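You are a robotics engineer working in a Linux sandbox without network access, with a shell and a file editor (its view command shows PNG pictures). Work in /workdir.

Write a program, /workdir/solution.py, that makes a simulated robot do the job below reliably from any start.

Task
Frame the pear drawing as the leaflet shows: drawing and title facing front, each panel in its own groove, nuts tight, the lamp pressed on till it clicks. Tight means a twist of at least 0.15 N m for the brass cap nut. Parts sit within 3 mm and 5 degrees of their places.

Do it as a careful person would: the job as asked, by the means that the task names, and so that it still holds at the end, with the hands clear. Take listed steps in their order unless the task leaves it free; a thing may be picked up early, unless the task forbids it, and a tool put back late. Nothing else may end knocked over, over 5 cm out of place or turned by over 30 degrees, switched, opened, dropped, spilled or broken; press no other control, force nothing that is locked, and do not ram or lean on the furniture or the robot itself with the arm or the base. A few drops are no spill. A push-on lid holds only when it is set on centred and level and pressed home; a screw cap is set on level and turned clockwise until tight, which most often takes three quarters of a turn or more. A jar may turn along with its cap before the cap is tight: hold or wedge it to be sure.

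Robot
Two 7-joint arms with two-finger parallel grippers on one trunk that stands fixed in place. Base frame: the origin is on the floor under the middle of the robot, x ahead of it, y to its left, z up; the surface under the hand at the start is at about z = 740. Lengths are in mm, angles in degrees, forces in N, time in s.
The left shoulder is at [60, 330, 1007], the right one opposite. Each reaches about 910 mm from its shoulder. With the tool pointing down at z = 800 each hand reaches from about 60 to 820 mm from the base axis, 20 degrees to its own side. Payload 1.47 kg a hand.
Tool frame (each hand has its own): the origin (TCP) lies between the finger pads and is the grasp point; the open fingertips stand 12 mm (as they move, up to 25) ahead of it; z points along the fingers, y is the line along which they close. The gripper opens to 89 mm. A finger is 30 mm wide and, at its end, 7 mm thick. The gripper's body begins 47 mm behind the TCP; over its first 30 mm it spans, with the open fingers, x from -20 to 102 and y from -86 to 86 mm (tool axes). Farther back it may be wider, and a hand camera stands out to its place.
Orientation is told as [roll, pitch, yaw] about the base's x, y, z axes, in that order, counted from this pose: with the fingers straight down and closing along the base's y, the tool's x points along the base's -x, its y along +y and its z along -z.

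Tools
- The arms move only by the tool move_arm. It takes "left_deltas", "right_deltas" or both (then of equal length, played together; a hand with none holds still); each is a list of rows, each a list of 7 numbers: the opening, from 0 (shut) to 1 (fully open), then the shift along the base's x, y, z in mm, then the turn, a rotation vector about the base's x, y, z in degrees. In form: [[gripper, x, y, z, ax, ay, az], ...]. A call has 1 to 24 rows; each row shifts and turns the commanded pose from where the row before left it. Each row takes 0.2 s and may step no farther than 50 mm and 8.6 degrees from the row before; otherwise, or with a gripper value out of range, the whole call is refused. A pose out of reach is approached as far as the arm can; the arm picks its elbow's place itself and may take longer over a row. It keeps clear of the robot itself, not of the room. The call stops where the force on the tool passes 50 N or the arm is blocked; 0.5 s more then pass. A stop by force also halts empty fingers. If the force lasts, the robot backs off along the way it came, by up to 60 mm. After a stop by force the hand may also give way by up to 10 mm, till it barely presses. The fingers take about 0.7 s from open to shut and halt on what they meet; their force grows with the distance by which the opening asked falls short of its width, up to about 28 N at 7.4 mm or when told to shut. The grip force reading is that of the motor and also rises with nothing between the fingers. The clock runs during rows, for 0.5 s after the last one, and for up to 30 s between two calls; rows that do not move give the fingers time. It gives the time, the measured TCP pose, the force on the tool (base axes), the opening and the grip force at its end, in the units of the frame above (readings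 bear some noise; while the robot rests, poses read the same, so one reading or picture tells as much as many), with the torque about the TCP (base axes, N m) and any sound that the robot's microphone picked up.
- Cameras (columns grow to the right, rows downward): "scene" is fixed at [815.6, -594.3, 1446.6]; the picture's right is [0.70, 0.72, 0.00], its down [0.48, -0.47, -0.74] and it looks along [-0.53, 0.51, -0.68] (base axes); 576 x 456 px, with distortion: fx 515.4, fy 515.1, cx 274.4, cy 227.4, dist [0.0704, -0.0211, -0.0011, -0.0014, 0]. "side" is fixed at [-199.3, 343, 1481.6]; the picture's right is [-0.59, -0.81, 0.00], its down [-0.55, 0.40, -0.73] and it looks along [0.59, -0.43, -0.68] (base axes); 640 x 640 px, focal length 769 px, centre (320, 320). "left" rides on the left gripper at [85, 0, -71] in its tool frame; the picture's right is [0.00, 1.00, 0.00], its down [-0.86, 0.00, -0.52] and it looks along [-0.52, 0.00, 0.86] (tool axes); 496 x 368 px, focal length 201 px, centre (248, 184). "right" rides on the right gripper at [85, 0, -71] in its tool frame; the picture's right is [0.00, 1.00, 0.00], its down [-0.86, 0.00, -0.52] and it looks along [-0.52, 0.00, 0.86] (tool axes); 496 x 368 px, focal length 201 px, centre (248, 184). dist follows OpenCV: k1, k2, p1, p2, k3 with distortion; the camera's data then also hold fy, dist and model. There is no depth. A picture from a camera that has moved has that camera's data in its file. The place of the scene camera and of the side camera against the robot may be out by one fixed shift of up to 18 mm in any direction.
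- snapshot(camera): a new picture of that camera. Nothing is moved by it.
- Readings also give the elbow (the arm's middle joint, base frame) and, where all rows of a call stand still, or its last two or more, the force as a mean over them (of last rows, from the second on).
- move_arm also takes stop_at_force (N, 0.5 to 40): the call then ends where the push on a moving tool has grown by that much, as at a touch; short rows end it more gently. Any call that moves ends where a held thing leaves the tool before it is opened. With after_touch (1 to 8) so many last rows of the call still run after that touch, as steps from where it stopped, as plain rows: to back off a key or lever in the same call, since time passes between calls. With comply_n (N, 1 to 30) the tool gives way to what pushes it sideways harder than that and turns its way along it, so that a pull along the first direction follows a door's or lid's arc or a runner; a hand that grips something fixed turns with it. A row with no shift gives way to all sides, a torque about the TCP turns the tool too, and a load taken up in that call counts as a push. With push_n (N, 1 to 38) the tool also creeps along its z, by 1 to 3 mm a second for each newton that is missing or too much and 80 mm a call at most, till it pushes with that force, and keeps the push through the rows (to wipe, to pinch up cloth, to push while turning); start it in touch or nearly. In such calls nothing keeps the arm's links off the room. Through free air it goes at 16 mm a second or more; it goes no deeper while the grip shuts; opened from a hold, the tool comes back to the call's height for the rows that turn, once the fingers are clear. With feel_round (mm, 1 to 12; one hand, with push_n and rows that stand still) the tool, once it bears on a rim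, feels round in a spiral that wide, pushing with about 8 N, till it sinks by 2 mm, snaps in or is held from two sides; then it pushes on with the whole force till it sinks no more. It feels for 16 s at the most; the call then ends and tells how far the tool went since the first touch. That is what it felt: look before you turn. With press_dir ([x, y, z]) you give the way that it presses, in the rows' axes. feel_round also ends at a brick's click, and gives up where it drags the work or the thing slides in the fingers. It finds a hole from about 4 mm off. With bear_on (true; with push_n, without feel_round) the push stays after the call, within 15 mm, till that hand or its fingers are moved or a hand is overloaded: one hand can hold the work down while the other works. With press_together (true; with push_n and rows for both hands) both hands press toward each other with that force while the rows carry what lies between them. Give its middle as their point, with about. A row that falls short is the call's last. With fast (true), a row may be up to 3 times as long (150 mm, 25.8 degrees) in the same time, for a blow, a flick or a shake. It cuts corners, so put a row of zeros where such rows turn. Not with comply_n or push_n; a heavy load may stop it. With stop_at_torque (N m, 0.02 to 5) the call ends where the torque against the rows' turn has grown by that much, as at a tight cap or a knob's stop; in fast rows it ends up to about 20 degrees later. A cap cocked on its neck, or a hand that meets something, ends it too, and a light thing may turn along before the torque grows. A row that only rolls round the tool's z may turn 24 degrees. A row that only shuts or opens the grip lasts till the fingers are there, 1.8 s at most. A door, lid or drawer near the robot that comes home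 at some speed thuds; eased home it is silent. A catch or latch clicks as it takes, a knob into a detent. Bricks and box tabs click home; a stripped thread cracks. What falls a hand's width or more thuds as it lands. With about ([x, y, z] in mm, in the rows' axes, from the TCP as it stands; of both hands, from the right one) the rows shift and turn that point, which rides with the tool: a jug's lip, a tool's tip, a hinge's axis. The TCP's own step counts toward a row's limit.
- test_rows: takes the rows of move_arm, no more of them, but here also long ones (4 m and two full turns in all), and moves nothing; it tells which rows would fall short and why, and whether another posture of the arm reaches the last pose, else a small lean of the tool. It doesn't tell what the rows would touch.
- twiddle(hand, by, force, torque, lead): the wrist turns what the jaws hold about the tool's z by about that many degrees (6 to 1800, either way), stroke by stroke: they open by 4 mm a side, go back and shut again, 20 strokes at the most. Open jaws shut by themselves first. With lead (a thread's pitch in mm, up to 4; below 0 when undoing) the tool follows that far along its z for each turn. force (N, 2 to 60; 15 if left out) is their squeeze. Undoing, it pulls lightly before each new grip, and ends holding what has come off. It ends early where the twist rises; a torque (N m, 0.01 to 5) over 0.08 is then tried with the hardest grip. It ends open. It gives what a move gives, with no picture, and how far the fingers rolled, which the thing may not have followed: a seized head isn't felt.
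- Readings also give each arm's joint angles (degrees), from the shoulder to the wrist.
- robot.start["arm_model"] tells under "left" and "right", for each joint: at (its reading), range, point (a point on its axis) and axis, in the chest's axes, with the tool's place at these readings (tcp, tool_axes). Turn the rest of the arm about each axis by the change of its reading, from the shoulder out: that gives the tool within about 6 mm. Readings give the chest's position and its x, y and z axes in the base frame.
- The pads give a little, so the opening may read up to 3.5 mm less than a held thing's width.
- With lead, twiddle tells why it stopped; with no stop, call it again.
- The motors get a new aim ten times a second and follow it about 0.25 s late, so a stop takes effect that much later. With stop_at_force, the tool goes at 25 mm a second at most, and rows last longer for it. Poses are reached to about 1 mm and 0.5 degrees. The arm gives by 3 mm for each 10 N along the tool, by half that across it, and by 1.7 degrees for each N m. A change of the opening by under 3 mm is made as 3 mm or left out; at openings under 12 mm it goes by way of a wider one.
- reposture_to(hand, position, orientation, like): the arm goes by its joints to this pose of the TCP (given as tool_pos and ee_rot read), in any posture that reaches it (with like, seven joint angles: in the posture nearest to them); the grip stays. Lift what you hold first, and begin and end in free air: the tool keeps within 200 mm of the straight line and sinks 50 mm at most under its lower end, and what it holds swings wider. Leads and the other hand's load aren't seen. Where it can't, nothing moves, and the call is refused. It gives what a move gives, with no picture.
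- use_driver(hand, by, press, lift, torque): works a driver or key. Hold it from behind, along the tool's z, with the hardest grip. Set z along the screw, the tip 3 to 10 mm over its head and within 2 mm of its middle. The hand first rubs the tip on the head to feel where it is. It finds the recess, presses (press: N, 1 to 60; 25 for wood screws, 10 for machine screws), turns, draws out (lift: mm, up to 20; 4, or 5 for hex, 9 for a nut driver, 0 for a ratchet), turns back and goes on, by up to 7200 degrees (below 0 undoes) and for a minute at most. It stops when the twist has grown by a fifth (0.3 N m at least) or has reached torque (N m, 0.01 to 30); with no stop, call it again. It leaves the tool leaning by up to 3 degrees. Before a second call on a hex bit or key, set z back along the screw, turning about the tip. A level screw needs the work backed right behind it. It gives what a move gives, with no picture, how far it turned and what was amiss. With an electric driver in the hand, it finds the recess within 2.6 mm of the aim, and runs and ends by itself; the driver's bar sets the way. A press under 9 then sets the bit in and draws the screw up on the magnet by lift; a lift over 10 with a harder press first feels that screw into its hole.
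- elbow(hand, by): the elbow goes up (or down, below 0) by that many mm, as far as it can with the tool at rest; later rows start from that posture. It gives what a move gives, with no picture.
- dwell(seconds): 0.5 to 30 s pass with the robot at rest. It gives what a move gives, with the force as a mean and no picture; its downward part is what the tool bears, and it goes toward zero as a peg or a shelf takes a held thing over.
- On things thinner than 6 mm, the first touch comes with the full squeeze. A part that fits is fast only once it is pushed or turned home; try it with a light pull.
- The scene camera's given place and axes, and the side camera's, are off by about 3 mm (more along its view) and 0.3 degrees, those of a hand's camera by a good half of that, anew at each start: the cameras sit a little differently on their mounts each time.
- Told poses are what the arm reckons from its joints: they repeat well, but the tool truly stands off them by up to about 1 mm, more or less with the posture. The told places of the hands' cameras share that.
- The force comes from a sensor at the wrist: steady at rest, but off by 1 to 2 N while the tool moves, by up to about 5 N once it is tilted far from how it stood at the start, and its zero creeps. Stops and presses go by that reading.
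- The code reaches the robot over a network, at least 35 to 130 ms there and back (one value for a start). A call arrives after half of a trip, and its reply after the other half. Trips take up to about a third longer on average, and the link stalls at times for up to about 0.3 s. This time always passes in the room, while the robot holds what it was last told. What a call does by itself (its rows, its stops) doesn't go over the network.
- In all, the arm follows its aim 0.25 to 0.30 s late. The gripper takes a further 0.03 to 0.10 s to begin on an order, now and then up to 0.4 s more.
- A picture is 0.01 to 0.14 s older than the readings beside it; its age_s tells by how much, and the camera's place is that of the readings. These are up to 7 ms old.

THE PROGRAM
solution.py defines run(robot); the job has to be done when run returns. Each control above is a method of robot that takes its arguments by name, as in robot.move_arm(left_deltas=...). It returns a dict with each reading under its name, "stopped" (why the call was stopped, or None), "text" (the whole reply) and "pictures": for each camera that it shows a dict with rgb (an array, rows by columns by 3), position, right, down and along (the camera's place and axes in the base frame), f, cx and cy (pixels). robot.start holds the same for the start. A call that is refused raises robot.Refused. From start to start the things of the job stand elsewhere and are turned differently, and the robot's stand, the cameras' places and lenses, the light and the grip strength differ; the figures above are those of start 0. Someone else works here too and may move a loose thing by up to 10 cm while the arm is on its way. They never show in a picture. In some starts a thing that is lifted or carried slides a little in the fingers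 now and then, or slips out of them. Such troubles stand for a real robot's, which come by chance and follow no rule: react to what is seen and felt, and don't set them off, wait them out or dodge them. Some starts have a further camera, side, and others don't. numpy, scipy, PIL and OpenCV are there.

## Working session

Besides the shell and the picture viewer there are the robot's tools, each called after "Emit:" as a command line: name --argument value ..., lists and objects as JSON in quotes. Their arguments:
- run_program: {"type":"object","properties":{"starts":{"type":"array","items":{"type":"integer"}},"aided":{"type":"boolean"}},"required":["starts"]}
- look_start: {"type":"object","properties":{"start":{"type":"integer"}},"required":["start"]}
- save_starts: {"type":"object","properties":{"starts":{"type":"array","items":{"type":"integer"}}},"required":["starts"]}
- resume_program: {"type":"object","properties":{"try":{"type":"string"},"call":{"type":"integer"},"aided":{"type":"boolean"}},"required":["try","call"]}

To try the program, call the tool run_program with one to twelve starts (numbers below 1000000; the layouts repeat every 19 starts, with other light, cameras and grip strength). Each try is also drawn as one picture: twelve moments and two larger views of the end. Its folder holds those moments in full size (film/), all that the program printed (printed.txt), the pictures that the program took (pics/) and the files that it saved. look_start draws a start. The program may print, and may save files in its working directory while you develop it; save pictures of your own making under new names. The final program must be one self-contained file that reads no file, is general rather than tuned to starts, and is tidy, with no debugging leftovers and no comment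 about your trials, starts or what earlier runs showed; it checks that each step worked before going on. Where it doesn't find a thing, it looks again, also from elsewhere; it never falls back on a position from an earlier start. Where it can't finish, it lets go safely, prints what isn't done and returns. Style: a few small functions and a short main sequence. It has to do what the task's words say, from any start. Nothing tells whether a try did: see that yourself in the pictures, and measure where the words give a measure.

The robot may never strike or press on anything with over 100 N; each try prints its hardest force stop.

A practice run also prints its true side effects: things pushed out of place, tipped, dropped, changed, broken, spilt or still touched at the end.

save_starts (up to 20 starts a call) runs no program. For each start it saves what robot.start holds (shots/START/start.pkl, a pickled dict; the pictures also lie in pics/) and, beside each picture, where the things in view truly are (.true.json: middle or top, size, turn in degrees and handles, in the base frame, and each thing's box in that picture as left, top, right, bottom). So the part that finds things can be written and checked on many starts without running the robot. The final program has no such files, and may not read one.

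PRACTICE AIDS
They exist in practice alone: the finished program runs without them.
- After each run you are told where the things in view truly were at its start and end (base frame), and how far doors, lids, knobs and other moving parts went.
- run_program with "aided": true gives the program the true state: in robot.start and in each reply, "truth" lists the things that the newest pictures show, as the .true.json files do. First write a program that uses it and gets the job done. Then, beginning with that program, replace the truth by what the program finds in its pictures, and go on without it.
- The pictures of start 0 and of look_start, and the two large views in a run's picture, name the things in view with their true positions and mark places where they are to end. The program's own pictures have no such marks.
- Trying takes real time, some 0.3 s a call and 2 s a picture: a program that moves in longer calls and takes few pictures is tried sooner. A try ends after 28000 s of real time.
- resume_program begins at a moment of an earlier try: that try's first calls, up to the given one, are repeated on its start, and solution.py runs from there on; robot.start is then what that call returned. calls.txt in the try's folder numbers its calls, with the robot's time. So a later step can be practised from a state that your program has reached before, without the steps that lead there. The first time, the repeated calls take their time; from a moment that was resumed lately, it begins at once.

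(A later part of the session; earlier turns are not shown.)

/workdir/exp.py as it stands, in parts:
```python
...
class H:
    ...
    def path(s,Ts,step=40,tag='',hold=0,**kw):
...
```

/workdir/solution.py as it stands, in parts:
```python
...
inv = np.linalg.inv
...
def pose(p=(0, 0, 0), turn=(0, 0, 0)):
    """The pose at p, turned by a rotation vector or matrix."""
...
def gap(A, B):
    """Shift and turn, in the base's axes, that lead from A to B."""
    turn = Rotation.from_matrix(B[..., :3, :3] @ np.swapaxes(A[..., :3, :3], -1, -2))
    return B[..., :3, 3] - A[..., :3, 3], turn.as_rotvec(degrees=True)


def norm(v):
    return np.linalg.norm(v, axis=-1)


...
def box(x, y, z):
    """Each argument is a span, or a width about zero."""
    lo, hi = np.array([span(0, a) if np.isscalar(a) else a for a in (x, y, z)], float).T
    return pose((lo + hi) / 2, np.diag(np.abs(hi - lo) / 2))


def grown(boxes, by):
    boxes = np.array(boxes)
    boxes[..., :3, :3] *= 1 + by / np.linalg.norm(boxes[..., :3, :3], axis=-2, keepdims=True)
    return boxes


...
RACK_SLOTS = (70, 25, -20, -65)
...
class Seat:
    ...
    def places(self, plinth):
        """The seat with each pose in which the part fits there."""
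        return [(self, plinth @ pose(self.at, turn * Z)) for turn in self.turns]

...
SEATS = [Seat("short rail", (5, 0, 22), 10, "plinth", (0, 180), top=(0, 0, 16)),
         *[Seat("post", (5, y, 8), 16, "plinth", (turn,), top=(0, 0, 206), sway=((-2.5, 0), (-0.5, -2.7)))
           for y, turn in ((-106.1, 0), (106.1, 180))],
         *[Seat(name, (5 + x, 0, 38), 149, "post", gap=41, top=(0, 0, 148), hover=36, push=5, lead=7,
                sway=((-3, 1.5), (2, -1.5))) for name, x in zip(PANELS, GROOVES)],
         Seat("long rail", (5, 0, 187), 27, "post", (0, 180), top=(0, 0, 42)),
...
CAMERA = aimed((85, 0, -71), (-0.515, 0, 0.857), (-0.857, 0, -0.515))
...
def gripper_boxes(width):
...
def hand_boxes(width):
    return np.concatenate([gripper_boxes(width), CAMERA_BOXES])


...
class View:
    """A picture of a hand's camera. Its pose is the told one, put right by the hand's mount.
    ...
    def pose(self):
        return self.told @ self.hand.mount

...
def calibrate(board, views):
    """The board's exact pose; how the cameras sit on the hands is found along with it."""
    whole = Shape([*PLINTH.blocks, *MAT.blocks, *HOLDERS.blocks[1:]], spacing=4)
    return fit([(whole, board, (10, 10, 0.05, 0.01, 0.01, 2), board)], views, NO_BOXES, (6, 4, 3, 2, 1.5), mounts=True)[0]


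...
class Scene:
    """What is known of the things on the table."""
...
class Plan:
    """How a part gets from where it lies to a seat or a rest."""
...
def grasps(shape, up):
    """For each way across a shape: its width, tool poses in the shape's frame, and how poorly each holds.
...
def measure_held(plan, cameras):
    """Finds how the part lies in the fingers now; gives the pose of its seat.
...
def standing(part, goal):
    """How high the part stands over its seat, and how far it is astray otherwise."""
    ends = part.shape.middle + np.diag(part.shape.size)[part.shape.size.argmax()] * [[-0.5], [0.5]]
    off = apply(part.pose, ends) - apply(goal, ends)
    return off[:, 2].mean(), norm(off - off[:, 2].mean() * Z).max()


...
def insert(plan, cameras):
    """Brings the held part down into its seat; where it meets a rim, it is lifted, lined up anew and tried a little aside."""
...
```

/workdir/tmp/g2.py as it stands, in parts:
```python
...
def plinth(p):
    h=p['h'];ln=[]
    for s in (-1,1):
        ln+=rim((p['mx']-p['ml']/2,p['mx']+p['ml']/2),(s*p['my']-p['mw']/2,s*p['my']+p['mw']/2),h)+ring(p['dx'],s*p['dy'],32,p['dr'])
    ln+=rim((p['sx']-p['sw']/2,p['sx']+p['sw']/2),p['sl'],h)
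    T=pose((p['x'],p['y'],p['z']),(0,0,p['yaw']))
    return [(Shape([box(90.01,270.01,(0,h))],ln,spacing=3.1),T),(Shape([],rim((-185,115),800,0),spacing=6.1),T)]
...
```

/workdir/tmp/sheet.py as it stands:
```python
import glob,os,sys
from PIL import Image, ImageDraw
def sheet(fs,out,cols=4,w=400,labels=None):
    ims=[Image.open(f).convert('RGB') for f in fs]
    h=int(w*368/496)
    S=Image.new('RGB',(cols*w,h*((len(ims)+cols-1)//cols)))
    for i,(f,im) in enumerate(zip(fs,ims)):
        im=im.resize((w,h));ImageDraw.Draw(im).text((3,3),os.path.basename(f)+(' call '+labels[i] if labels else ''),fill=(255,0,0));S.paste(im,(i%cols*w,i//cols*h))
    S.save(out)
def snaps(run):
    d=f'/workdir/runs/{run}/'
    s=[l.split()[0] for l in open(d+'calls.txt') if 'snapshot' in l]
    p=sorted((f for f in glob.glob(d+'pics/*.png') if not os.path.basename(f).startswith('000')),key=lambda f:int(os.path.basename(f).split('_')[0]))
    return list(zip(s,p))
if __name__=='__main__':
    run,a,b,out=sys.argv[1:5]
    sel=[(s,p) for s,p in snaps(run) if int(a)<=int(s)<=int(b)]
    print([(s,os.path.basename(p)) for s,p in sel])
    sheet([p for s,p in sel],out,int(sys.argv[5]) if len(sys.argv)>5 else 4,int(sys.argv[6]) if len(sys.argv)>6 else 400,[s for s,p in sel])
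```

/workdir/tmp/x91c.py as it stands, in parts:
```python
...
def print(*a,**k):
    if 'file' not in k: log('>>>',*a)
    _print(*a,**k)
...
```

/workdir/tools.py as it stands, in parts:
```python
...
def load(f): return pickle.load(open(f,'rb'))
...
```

View /workdir/tmp/z112.png

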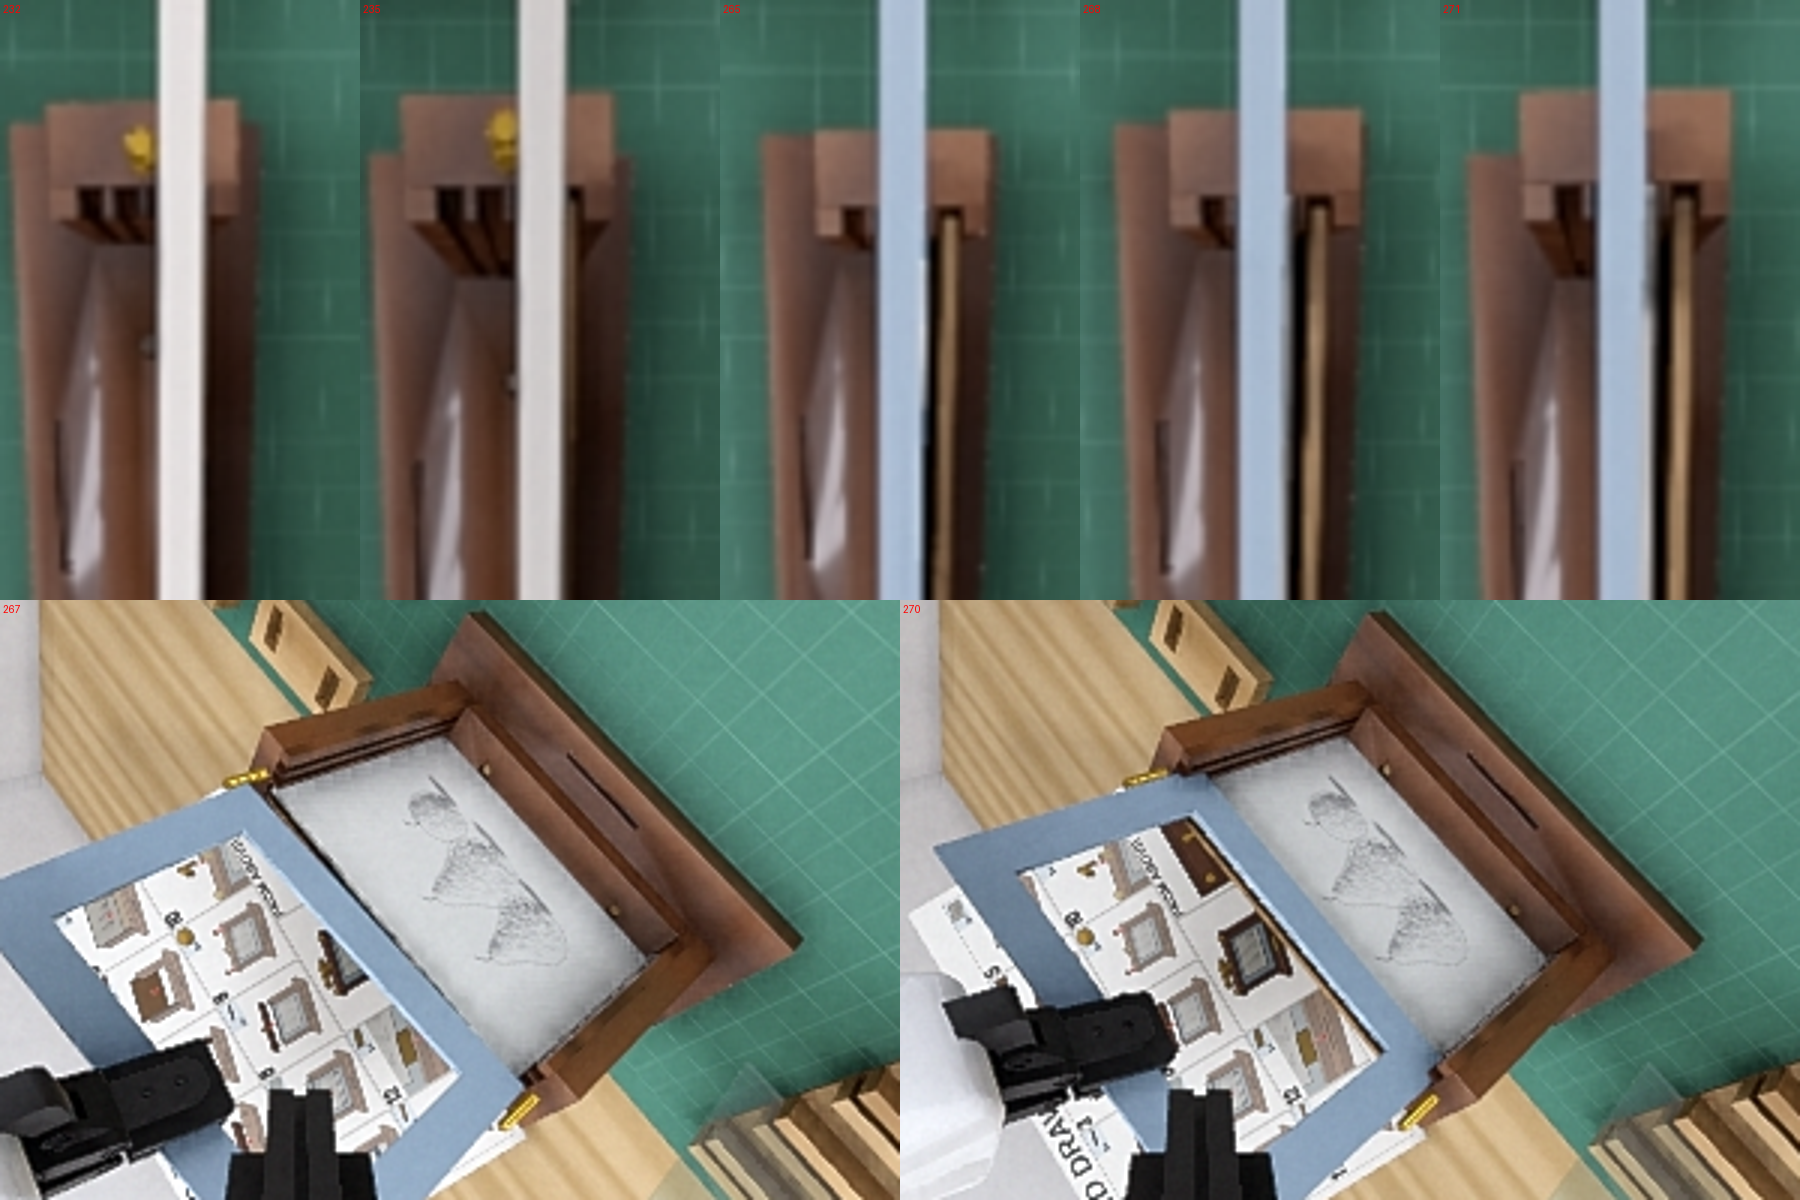

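View /workdir/tmp/s114.png

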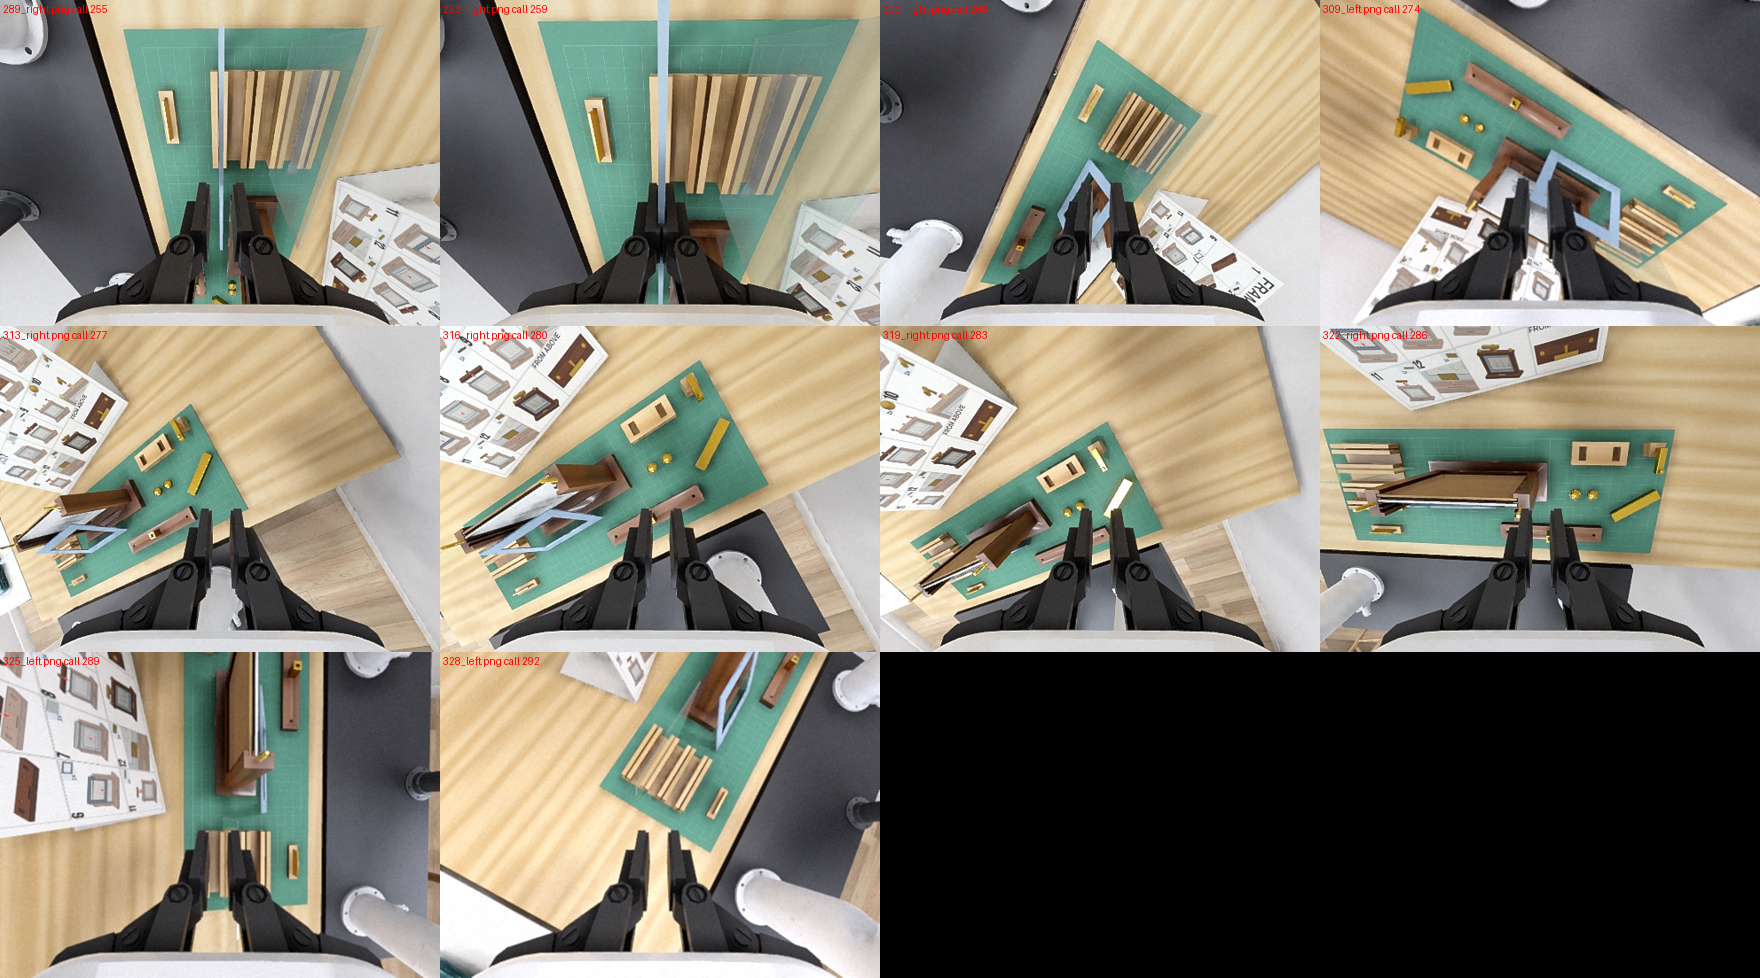

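```bash
cd /workdir; cat dry.py | head -80; ls tmp/*.py; cat build.py; ls runs/055_start112/pics | head -8; cat runs/055_start112/pics/306_right.json
```

```text
"""dry run of solution.py on a kinematic fake robot: python dry.py LAYOUT"""
import sys,os,pickle,traceback,numpy as np
os.makedirs('/tmp/dry'+sys.argv[1],exist_ok=True);os.chdir('/tmp/dry'+sys.argv[1])
for f in('log.txt','calls.log'):
    if os.path.exists(f): os.remove(f)
s=int(sys.argv[1]);G={'__name__':'sol'};exec(compile(open('/workdir/solution.py').read(),'solution.py','exec'),G);globals().update({k:v for k,v in G.items() if k[0]!='_' and k!='print'})
class Robot:
    class Refused(Exception): pass
    def __init__(r):
        r.start=pickle.load(open(f'/workdir/shots/{s}/start.pkl','rb'));r.t=0;r.n=0
        r.arm={k:Arm(r.start,k) for k in('left','right')};r.q={k:np.array(r.start[k+'_joint angles']) for k in r.arm}
        r.T={k:tool_pose(r.start,k) for k in r.arm};r.w={k:88.7 for k in r.arm}
    def rep(r,**k):
        d=dict(clock=r.t,stopped=None,text='');r.n+=1
        for h in r.arm:
            d.update({h+'_tool_pos':r.T[h][:3,3].round(1).tolist(),h+'_ee_rot':Rotation.from_matrix(r.T[h][:3,:3]@np.diag([-1.,1,-1])).as_euler('xyz',degrees=True).round(2).tolist(),h+'_grip_width':r.w[h],h+'_joint angles':r.q[h].tolist(),h+'_contact_force':[0,0,0],h+'_moment':[0,0,0]})
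        d.update(k);return d
    def move_arm(r,left_deltas=None,right_deltas=None,stop_at_force=None,**k):
        h='left' if left_deltas else 'right';rows=left_deltas or right_deltas;assert len(rows)<=24
        f=sys._getframe();names=[]
        while f:
            names.append(f.f_code.co_name)
            if f.f_code.co_name=='pick' and 'plan' in f.f_locals: plan=f.f_locals['plan']
            f=f.f_back
        for row in rows:
            assert norm(np.array(row[1:4]))<=50 and norm(np.array(row[4:]))<=8.6
            r.T[h]=pose(r.T[h][:3,3]+row[1:4],pose(turn=row[4:])[:3,:3]@r.T[h][:3,:3]);r.q[h]=r.arm[h].solve(r.T[h][None],r.q[h])[0][0];r.t+=.2
        if row[0]>0: r.w[h]=row[0]*88.7
        elif 'grip' in names: r.w[h]=plan.width if 'pick' in names else 0
        r.t+=.6
        if 'feel_foot' in names and stop_at_force==4: r.T[h]=raised(r.T[h],7);return r.rep(stopped="row's line")
        if 'press' in names and stop_at_force: return r.rep(stopped="row's line",heard='snap')
        return r.rep()
    def reposture_to(r,hand,position,orientation,like):
        r.T[hand]=tool_pose({'a_tool_pos':position,'a_ee_rot':orientation},'a');r.q[hand]=np.array(like);r.t+=3;return r.rep()
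    def twiddle(r,hand,**k): r.t+=150;r.w[hand]=36;r.k=getattr(r,'k',0)+1;return r.rep(stopped=None if r.k%5 else 'the twist at the wrist rose to the torque asked for',**{'fingers rolled':450})
    def test_rows(r,**k): assert 1<=len(*k.values())<=24;return dict(text='every row is in reach')
    def dwell(r,**k): return r.rep()
    def snapshot(r,camera):
        C=r.T[camera]@CAMERA;r.t+=.6
        return r.rep(pictures={camera:dict(rgb=np.full((368,496,3),250 if '<genexpr>' in [f.name for f in traceback.extract_stack()] else 99,np.uint8),position=C[:3,3],right=C[:3,0],down=C[:3,1],along=C[:3,2],f=201,cx=248,cy=184)})
B,L,P=pickle.load(open(f'/workdir/tmp/scene{s}.pk','rb'))
def find(sc,views):
    if not sc.known:
        sc.board=sc.plinth.pose=sc.holders.pose=B;sc.leaflet.pose=L;sc.known=True
        for p,T in zip(sc.parts,P): p.pose=T
        sc.rack={p.name:p.pose for p in sc.parts}
Scene.find=find;G['find_lie']=lambda *a:None;G['find_board']=lambda v:B;G['support']=lambda *a:np.float64(.6);G['edge_hits']=lambda *a:np.full(200,.6)
r=Robot();G['run'](r);print(s,'clock',round(r.t),'calls',r.n)
tmp/a1.py
tmp/a2.py
tmp/a3.py
tmp/a4.py
tmp/a5.py
tmp/a6.py
tmp/b1.py
tmp/c1.py
tmp/c2.py
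tmp/c3.py
tmp/c4.py
tmp/c5.py
tmp/collect.py
tmp/d1.py
tmp/dryaudit.py
tmp/dryaudit2_off.py
tmp/e.py
tmp/e1.py
tmp/e2.py
tmp/f1.py
tmp/g1.py
tmp/g2.py
tmp/h1.py
tmp/h2.py
tmp/h3.py
tmp/h4.py
tmp/k1.py
tmp/k2.py
tmp/k3.py
tmp/k4.py
tmp/k5.py
tmp/k6.py
tmp/k7.py
tmp/k8.py
tmp/k9.py
tmp/logged.py
tmp/mkres.py
tmp/mkres2.py
tmp/n1.py
tmp/n2.py
tmp/n3.py
tmp/n91.py
tmp/p1.py
tmp/p2.py
tmp/p3.py
tmp/p4.py
tmp/p5.py
tmp/p6.py
tmp/p7.py
tmp/p8.py
tmp/pm.py
tmp/pm3.py
tmp/pm4.py
tmp/q1.py
tmp/q2.py
tmp/q3.py
tmp/q4.py
tmp/q5.py
tmp/q6.py
tmp/q7.py
tmp/q8.py
tmp/r84.py
tmp/r84b.py
tmp/r84c.py
tmp/r91.py
tmp/s.py
tmp/s2.py
tmp/s3.py
tmp/sheet.py
tmp/sol_053.py
tmp/sol_before_wrap.py
tmp/sol_x5.py
tmp/st1.py
tmp/st2.py
tmp/st3.py
tmp/st4.py
tmp/t1.py
tmp/t2.py
tmp/t3.py
tmp/t4.py
tmp/t5.py
tmp/t6.py
tmp/t7.py
tmp/t8.py
tmp/t91.py
tmp/v.py
tmp/v1.py
tmp/v2.py
tmp/v3.py
tmp/v4.py
tmp/v84.py
tmp/v84b.py
tmp/vis0.py
tmp/x1.py
tmp/x2.py
tmp/x2tail.py
tmp/x3.py
tmp/x4.py
tmp/x4body.py
tmp/x5.py
tmp/x5body.py
tmp/x6.py
tmp/x7.py
tmp/x7body.py
tmp/x84.py
tmp/x84b.py
tmp/x84c.py
tmp/x8body.py
tmp/x91.py
tmp/x91b.py
tmp/x91c.py
tmp/z112.py
import glob,sys
src=''.join(open(f).read() for f in sorted(glob.glob('/workdir/src/*.py')))
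if len(sys.argv)>1: src+='\n'+open(sys.argv[1]).read()
open('/workdir/solution.py','w').write(src)
000_left.json
000_left.png
000_right.json
000_right.png
000_scene.json
000_scene.png
000_side.json
000_side.png
{"position": [550.7, -24.4, 1144.2], "right": [1.0, -0.0013, 0.0037], "down": [-0.0022, -0.9607, 0.2775], "along": [0.0032, -0.2775, -0.9607], "f": 201.2, "cx": 248.0, "cy": 184.0, "age_s": 0.039}
```

```bash
cd /workdir; cat > tmp/rp.py <<'E'
import sys,json,types,pickle,os; sys.path.insert(0,'/workdir/tmp'); sys.path.insert(0,'/workdir')
from sheet import snaps
from PIL import Image
from solution import *
np.set_printoptions(precision=2,suppress=True,linewidth=160)
class H:
    def __init__(s,side,scene): s.side=side;s.mount=pose();s.backdrop=None;s.scene=scene;s.pose=None;s.width=0
def pic(f):
    d=json.load(open(f[:-4]+'.json'));d['rgb']=np.array(Image.open(f).convert('RGB'));return d
def tool(f):
    d=json.load(open(f[:-4]+'.json'));return pose(d['position'],Rotation.from_matrix(np.c_[d['right'],d['down'],d['along']]).as_matrix())@inv(CAMERA)
class R:
    def __init__(s,run,xy):
        s.S={int(c):f for c,f in snaps(run)};s.scene=Scene();s.h={k:H(k,s.scene) for k in('left','right')}
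        views=[s.view(c,88.7) for c in sorted(s.S)[:10]]
        sc=s.scene;sc.plinth.pose=sc.holders.pose=sc.board=calibrate(pose((*xy,746)),views);s.views0=views
        sc.leaflet.pose=sc.board@pose((280,0,-6));sc.known=True
    def side(s,c): return 'left' if 'left' in s.S[c] else 'right'
    def view(s,c,w=3,other=None):
        f=s.S[c];b=grown(tool(f)@gripper_boxes(w),1.5)
        if other: b=np.vstack([b,tool(s.S[other])@np.vstack([hand_boxes(3),[box(90,90,(-300,-150))]])])
        return View(pic(f),s.h[s.side(c)],b)
    def seat(s,n):
        sc=s.scene
        for p in sc.parts: p.seat=p.pose=None
        for seat in SEATS[:n]:
            p=[p for p in sc.parts if p.name==seat.name and not p.seat][0];p.seat=seat;p.pose=seat.places(sc.plinth.pose)[0][1]
    def panel(s,n,grasp,back,pairs):
        s.seat(n);sc=s.scene;seat=SEATS[n];part=[p for p in sc.parts if p.name==seat.name][0]
        hand=s.h[s.side(grasp)];oth=s.h[s.side(back)];oth.backdrop=hand.backdrop=None
        G=tool(s.S[grasp]);slot=min([sc.board@pose((x,285,4)) for x in RACK_SLOTS],key=lambda T:abs(T[0,3]-G[0,3]))
        tools=grasps(part.shape,(0,0,1))[0][1];a,b=gap(inv(slot)@G,tools);t=tools[np.argmin(norm(a[:,1:])+norm(b))]
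        plan=Plan(0,hand,part,t,3,seat,seat.places(sc.plinth.pose)[0][1],[]);hand.hold=inv(t);hand.width=3
        print(seat.name,'tool',t[:3,3],t[:3,2],'as gripped',gap(t,inv(slot)@G)[0])
        oth.backdrop=s.view(back,0,max(c for c in s.S if c<back))
        for l,r in pairs:
            hand.pose=tool(s.S[l if hand.side=='left' else r])
            cams=[types.SimpleNamespace(snap=lambda v=v:v) for v in(s.view(l,3,r),s.view(r,3,l))]
            goal=measure_held(plan,cams)
            print(l,'slip',*gap(pose(),hand.hold@t),'goal',gap(plan.goal,goal)[0],'foot',*gap(goal,part.pose),'stand',np.array(standing(part,goal)))
E
cat > tmp/r112.py <<'E'
from rp import *
r=R('055_start112',(550,-95));print(r.scene.board[:3,3])
r.panel(4,212,220,[(222,223),(225,226),(228,229),(231,232),(234,235)])
r.panel(5,254,262,[(264,265),(267,268),(270,271)])
E
cd tmp && time python r112.py
```

```text
[550.7  -94.66 745.99]
pear drawing tool [  0.     6.6  138.81] [ 0.    0.26 -0.97] as gripped [-4.84  0.42 -0.46]
222 slip [ 0.75  0.89 -1.45] [-0.01 -0.    0.05] goal [0.18 0.02 0.04] foot [ -0.46  -0.06 186.25] [-4.02 -0.23 -0.26] stand [186.07   8.91]
225 slip [ 0.36  0.91 -1.24] [0.01 0.1  0.06] goal [ 0.16 -0.02  0.02] foot [  0.01  -0.42 161.66] [-3.91 -0.18 -0.26] stand [161.49   8.4 ]
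228 slip [ 0.09  0.9  -0.54] [-0.01  0.16  0.04] goal [0.15 0.04 0.11] foot [  1.06  -1.1  154.97] [-3.49 -0.19 -0.26] stand [154.83   7.07]
231 slip [ 0.5   0.82 -1.24] [0.02 0.05 0.07] goal [0.17 0.01 0.04] foot [  0.49  -2.41 161.51] [-3.78 -0.18 -0.3 ] stand [161.35   7.12]
234 slip [ 0.59  0.7  -1.04] [0.04 0.18 0.1 ] goal [ 0.15 -0.02  0.01] foot [ -0.29   0.46 132.1 ] [-0.09  0.14 -0.01] stand [132.09   0.61]
window mount tool [  0.     6.6  138.81] [ 0.    0.26 -0.97] as gripped [ 1.84  0.12 -1.17]
264 slip [ 0.48  1.   -2.26] [-0.    0.26  0.  ] goal [0.1  0.07 0.07] foot [  0.38   0.47 186.46] [-4.02 -0.21  0.11] stand [186.28   9.17]
267 slip [ 0.63  0.96 -1.62] [0.01 0.02 0.05] goal [0.06 0.06 0.09] foot [ -0.03  -0.55 161.11] [-4.26 -0.18  0.06] stand [160.9    9.07]
270 slip [ 0.45  0.85 -1.92] [-0.01  0.24  0.01] goal [0.16 0.08 0.06] foot [  0.2   -0.06 132.84] [ 0.14 -0.24 -0.07] stand [132.84   0.42]
real	0m9.540s
user	0m10.421s
sys	0m0.358s
```

```bash
cd /workdir && sed -n 105,122p solution.py; sed -n 178,228p solution.py; grep -n "colours" solution.py; cat ed.py; ls tmp/scene*.pk | tr '\n' ' '; ls runs | grep -E "start53|^03[34]"; grep -l "slipped" runs/*/printed.txt | while read f; do grep -H -E "(board|drawing|mount|pane) slipped" $f; done
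```

```text
    return boxes[..., :3, 3] - spread, boxes[..., :3, 3] + spread


def separation(sets, boxes, reach=40):
    """For each set of boxes (n x m), its distance from the other boxes: below 0 inside, at most reach."""
    (low, high), (begin, end) = bounds(sets, reach), bounds(boxes, 0)
    near = np.flatnonzero(((begin < high.max((0, 1), initial=-1e9)) & (end > low.min((0, 1), initial=1e9))).all(-1))
    n, m, k = np.nonzero(np.all([(begin[near, j] < high[..., j, None]) & (end[near, j] > low[..., j, None])
                                 for j in range(3)], 0))
    a, b = sets[n, m, :3], boxes[near[k], :3]
    sides = np.concatenate([a[..., :3], b[..., :3]], 2)
    axes = unit(np.cross(sides[..., SIDE_PAIRS[0]], sides[..., SIDE_PAIRS[1]], axis=1).transpose(0, 2, 1) + 1e-3)
    gaps = np.abs(axes @ (a - b)[..., 3:])[..., 0] - np.abs(axes @ sides).sum(2)
    least = np.full(len(sets), float(reach))
    np.minimum.at(least, n, gaps.max(1, initial=-1e9))
    return least




class Shape:
    """Boxes, further lines drawn on them, and round bodies (others may show from below); a colour for each box and body."""

    def __init__(self, boxes, lines=(), rounds=(), colours=0, spacing=3.0, clear=False, underside=()):
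        self.rounds, self.spacing, self.clear, self.underside = rounds, spacing, clear, underside
        self.blocks = np.reshape(boxes, (-1, 4, 4))
        self.boxes = np.array(list(boxes) + [box(*zip(r.min(0), r.max(0))) for r in rounds])
        self.corners = np.vstack([apply(b, CUBE) for b in self.boxes])
        self.middle = self.boxes[0, :3, 3]
        self.dots = dotted([edge for b in boxes for edge in box_edges(b)] + list(lines), spacing)
        self.colours = np.broadcast_to(colours, len(self.boxes))
        self.size = np.ptp(self.corners, axis=0)
        cores = [b @ np.diag([*np.maximum(0.3, 1 - 3 / norm(b[:3, :3].T)), 1]) for b in self.boxes]
        spots = [dotted(box_edges(b) if k == 0 else apply(b, [CUBE[:4], CUBE[:3:-1]]).swapaxes(0, 1), self.size.max() / 9)[0]
                 for k, b in enumerate(cores)]
        spots[0] = np.vstack([spots[0], apply(cores[0], CUBE)])
        self.beyond = apply(grown(self.boxes[0], 6), np.vstack([CUBE, dotted(box_edges(pose()), 0.6)[0]]))
        self.spots, self.spot_colours = np.vstack(spots), np.repeat(self.colours, [len(s) for s in spots])

    def outline(self, eye):
        """Points on the edges that show from eye, and the edges' directions."""
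        lines = []
        for points in unit(eye)[2] < 0.25 and self.underside or self.rounds:
            seen = apply(inv(aimed(eye, points.mean(0) - eye, (0.3, 0.5, 0.7))), points)
            hull = cv2.convexHull((1000 * seen[:, :2] / seen[:, 2:]).astype(np.float32), returnPoints=False)
            lines += loop(points[hull[:, 0]])
        points, along = map(np.vstack, zip(self.dots, dotted(lines, self.spacing)))
        seen = ~hidden(points, eye, grown(self.blocks, -0.15))
        return points[seen], along[seen]


class Thing:
    """A shape with a name, a pose (None while it isn't known), the seat that it has been put in and the plans tried on it."""

    def __init__(self, name, shape, at=None):
        self.name, self.shape, self.pose, self.seat, self.tried = name, shape, at, None, []

    @property
    def boxes(self):
        return self.pose @ self.shape.boxes

    @property
    def middle(self):
        return apply(self.pose, self.shape.middle)


def boxes_of(things):
    return np.vstack([NO_BOXES] + [thing.boxes for thing in things if thing.pose is not None])

183:    def __init__(self, boxes, lines=(), rounds=(), colours=0, spacing=3.0, clear=False, underside=()):
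190:        self.colours = np.broadcast_to(colours, len(self.boxes))
197:        self.spots, self.spot_colours = np.vstack(spots), np.repeat(self.colours, [len(s) for s in spots])
246:                colours=PAPER, spacing=8)
250:                  loop(circle(0, 106, 16, 3.2, 8)) + loop(circle(0, -106, 16, 3.2, 8)), colours=[WALNUT, BRASS])
254:             colours=[WALNUT, WALNUT, BRASS])
257:NUT = Shape([], rounds=[turned(0, 0, [(7.5, 0), (11.8, 3.5)] + DOME), turned(0, 0, DOME)], colours=BRASS, spacing=1.5,
260:LAMP_ARM = Shape([box((-45, 6), 12, (37, 49)), box(8, 8, (0, 37)), box(span(-39, 6), 6, (49, 57))], colours=BRASS, spacing=1.5)
261:LAMP = Shape([box(22, 110, (0, 16))], colours=BRASS, spacing=2)
262:TITLE = Shape([box(3, 60, (0, 26))], colours=BRASS, spacing=1.5)
347:    """How much each pixel looks like each of the colours; the gripper's body tells what is white."""
529:# ---------------------------------------------------------------- finding shapes by their colours
553:            for b, colour in zip(grown(thing.boxes, 2), thing.shape.colours):
558:    def __call__(self, points, colours):
566:            total, count = total + shows * votes[row, column, colours], count + shows
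570:        """How well the shape's colours show within it, and not beyond."""
572:                     np.r_[shape.spot_colours, [shape.colours[0]] * len(shape.beyond)])
665:    votes = evidence(points, shape.colours[0]) * ~within(points, blockers)
1134:            while shapes := {part.shape: part for part in wanted if part.pose is None and part.shape.colours[0] == colour}:
def sub(f,*pairs):
    s=open('/workdir/src/'+f).read()
    for a,b in zip(pairs[::2],pairs[1::2]):
        assert a in s,(f,a)
        s=s.replace(a,b)
    open('/workdir/src/'+f,'w').write(s)
def between(f,a,b,new):
    s=open('/workdir/src/'+f).read();i=s.index(a);j=s.index(b,i+1) if b else len(s)
    open('/workdir/src/'+f,'w').write(s[:i]+new+s[j:])
tmp/scene0.pk tmp/scene1.pk tmp/scene10.pk tmp/scene11.pk tmp/scene12.pk tmp/scene14.pk tmp/scene15.pk tmp/scene16.pk tmp/scene17.pk tmp/scene18.pk tmp/scene2.pk tmp/scene3.pk tmp/scene32.pk tmp/scene4.pk tmp/scene5.pk tmp/scene6.pk tmp/scene7.pk tmp/scene8.pk tmp/scene9.pk 031_start53
033_start11
033_start4
033_start6
033_start8
034_start0
034_start17
034_start5
034_start9
runs/031_start51/printed.txt:Trouble: the clear pane slipped out of the fingers
runs/031_start53/printed.txt:Trouble: the window mount slipped out of the fingers
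runs/041_start62/printed.txt:Trouble: the pear drawing slipped out of the fingers
runs/055_start114/printed.txt:Trouble: the window mount slipped out of the fingers
```

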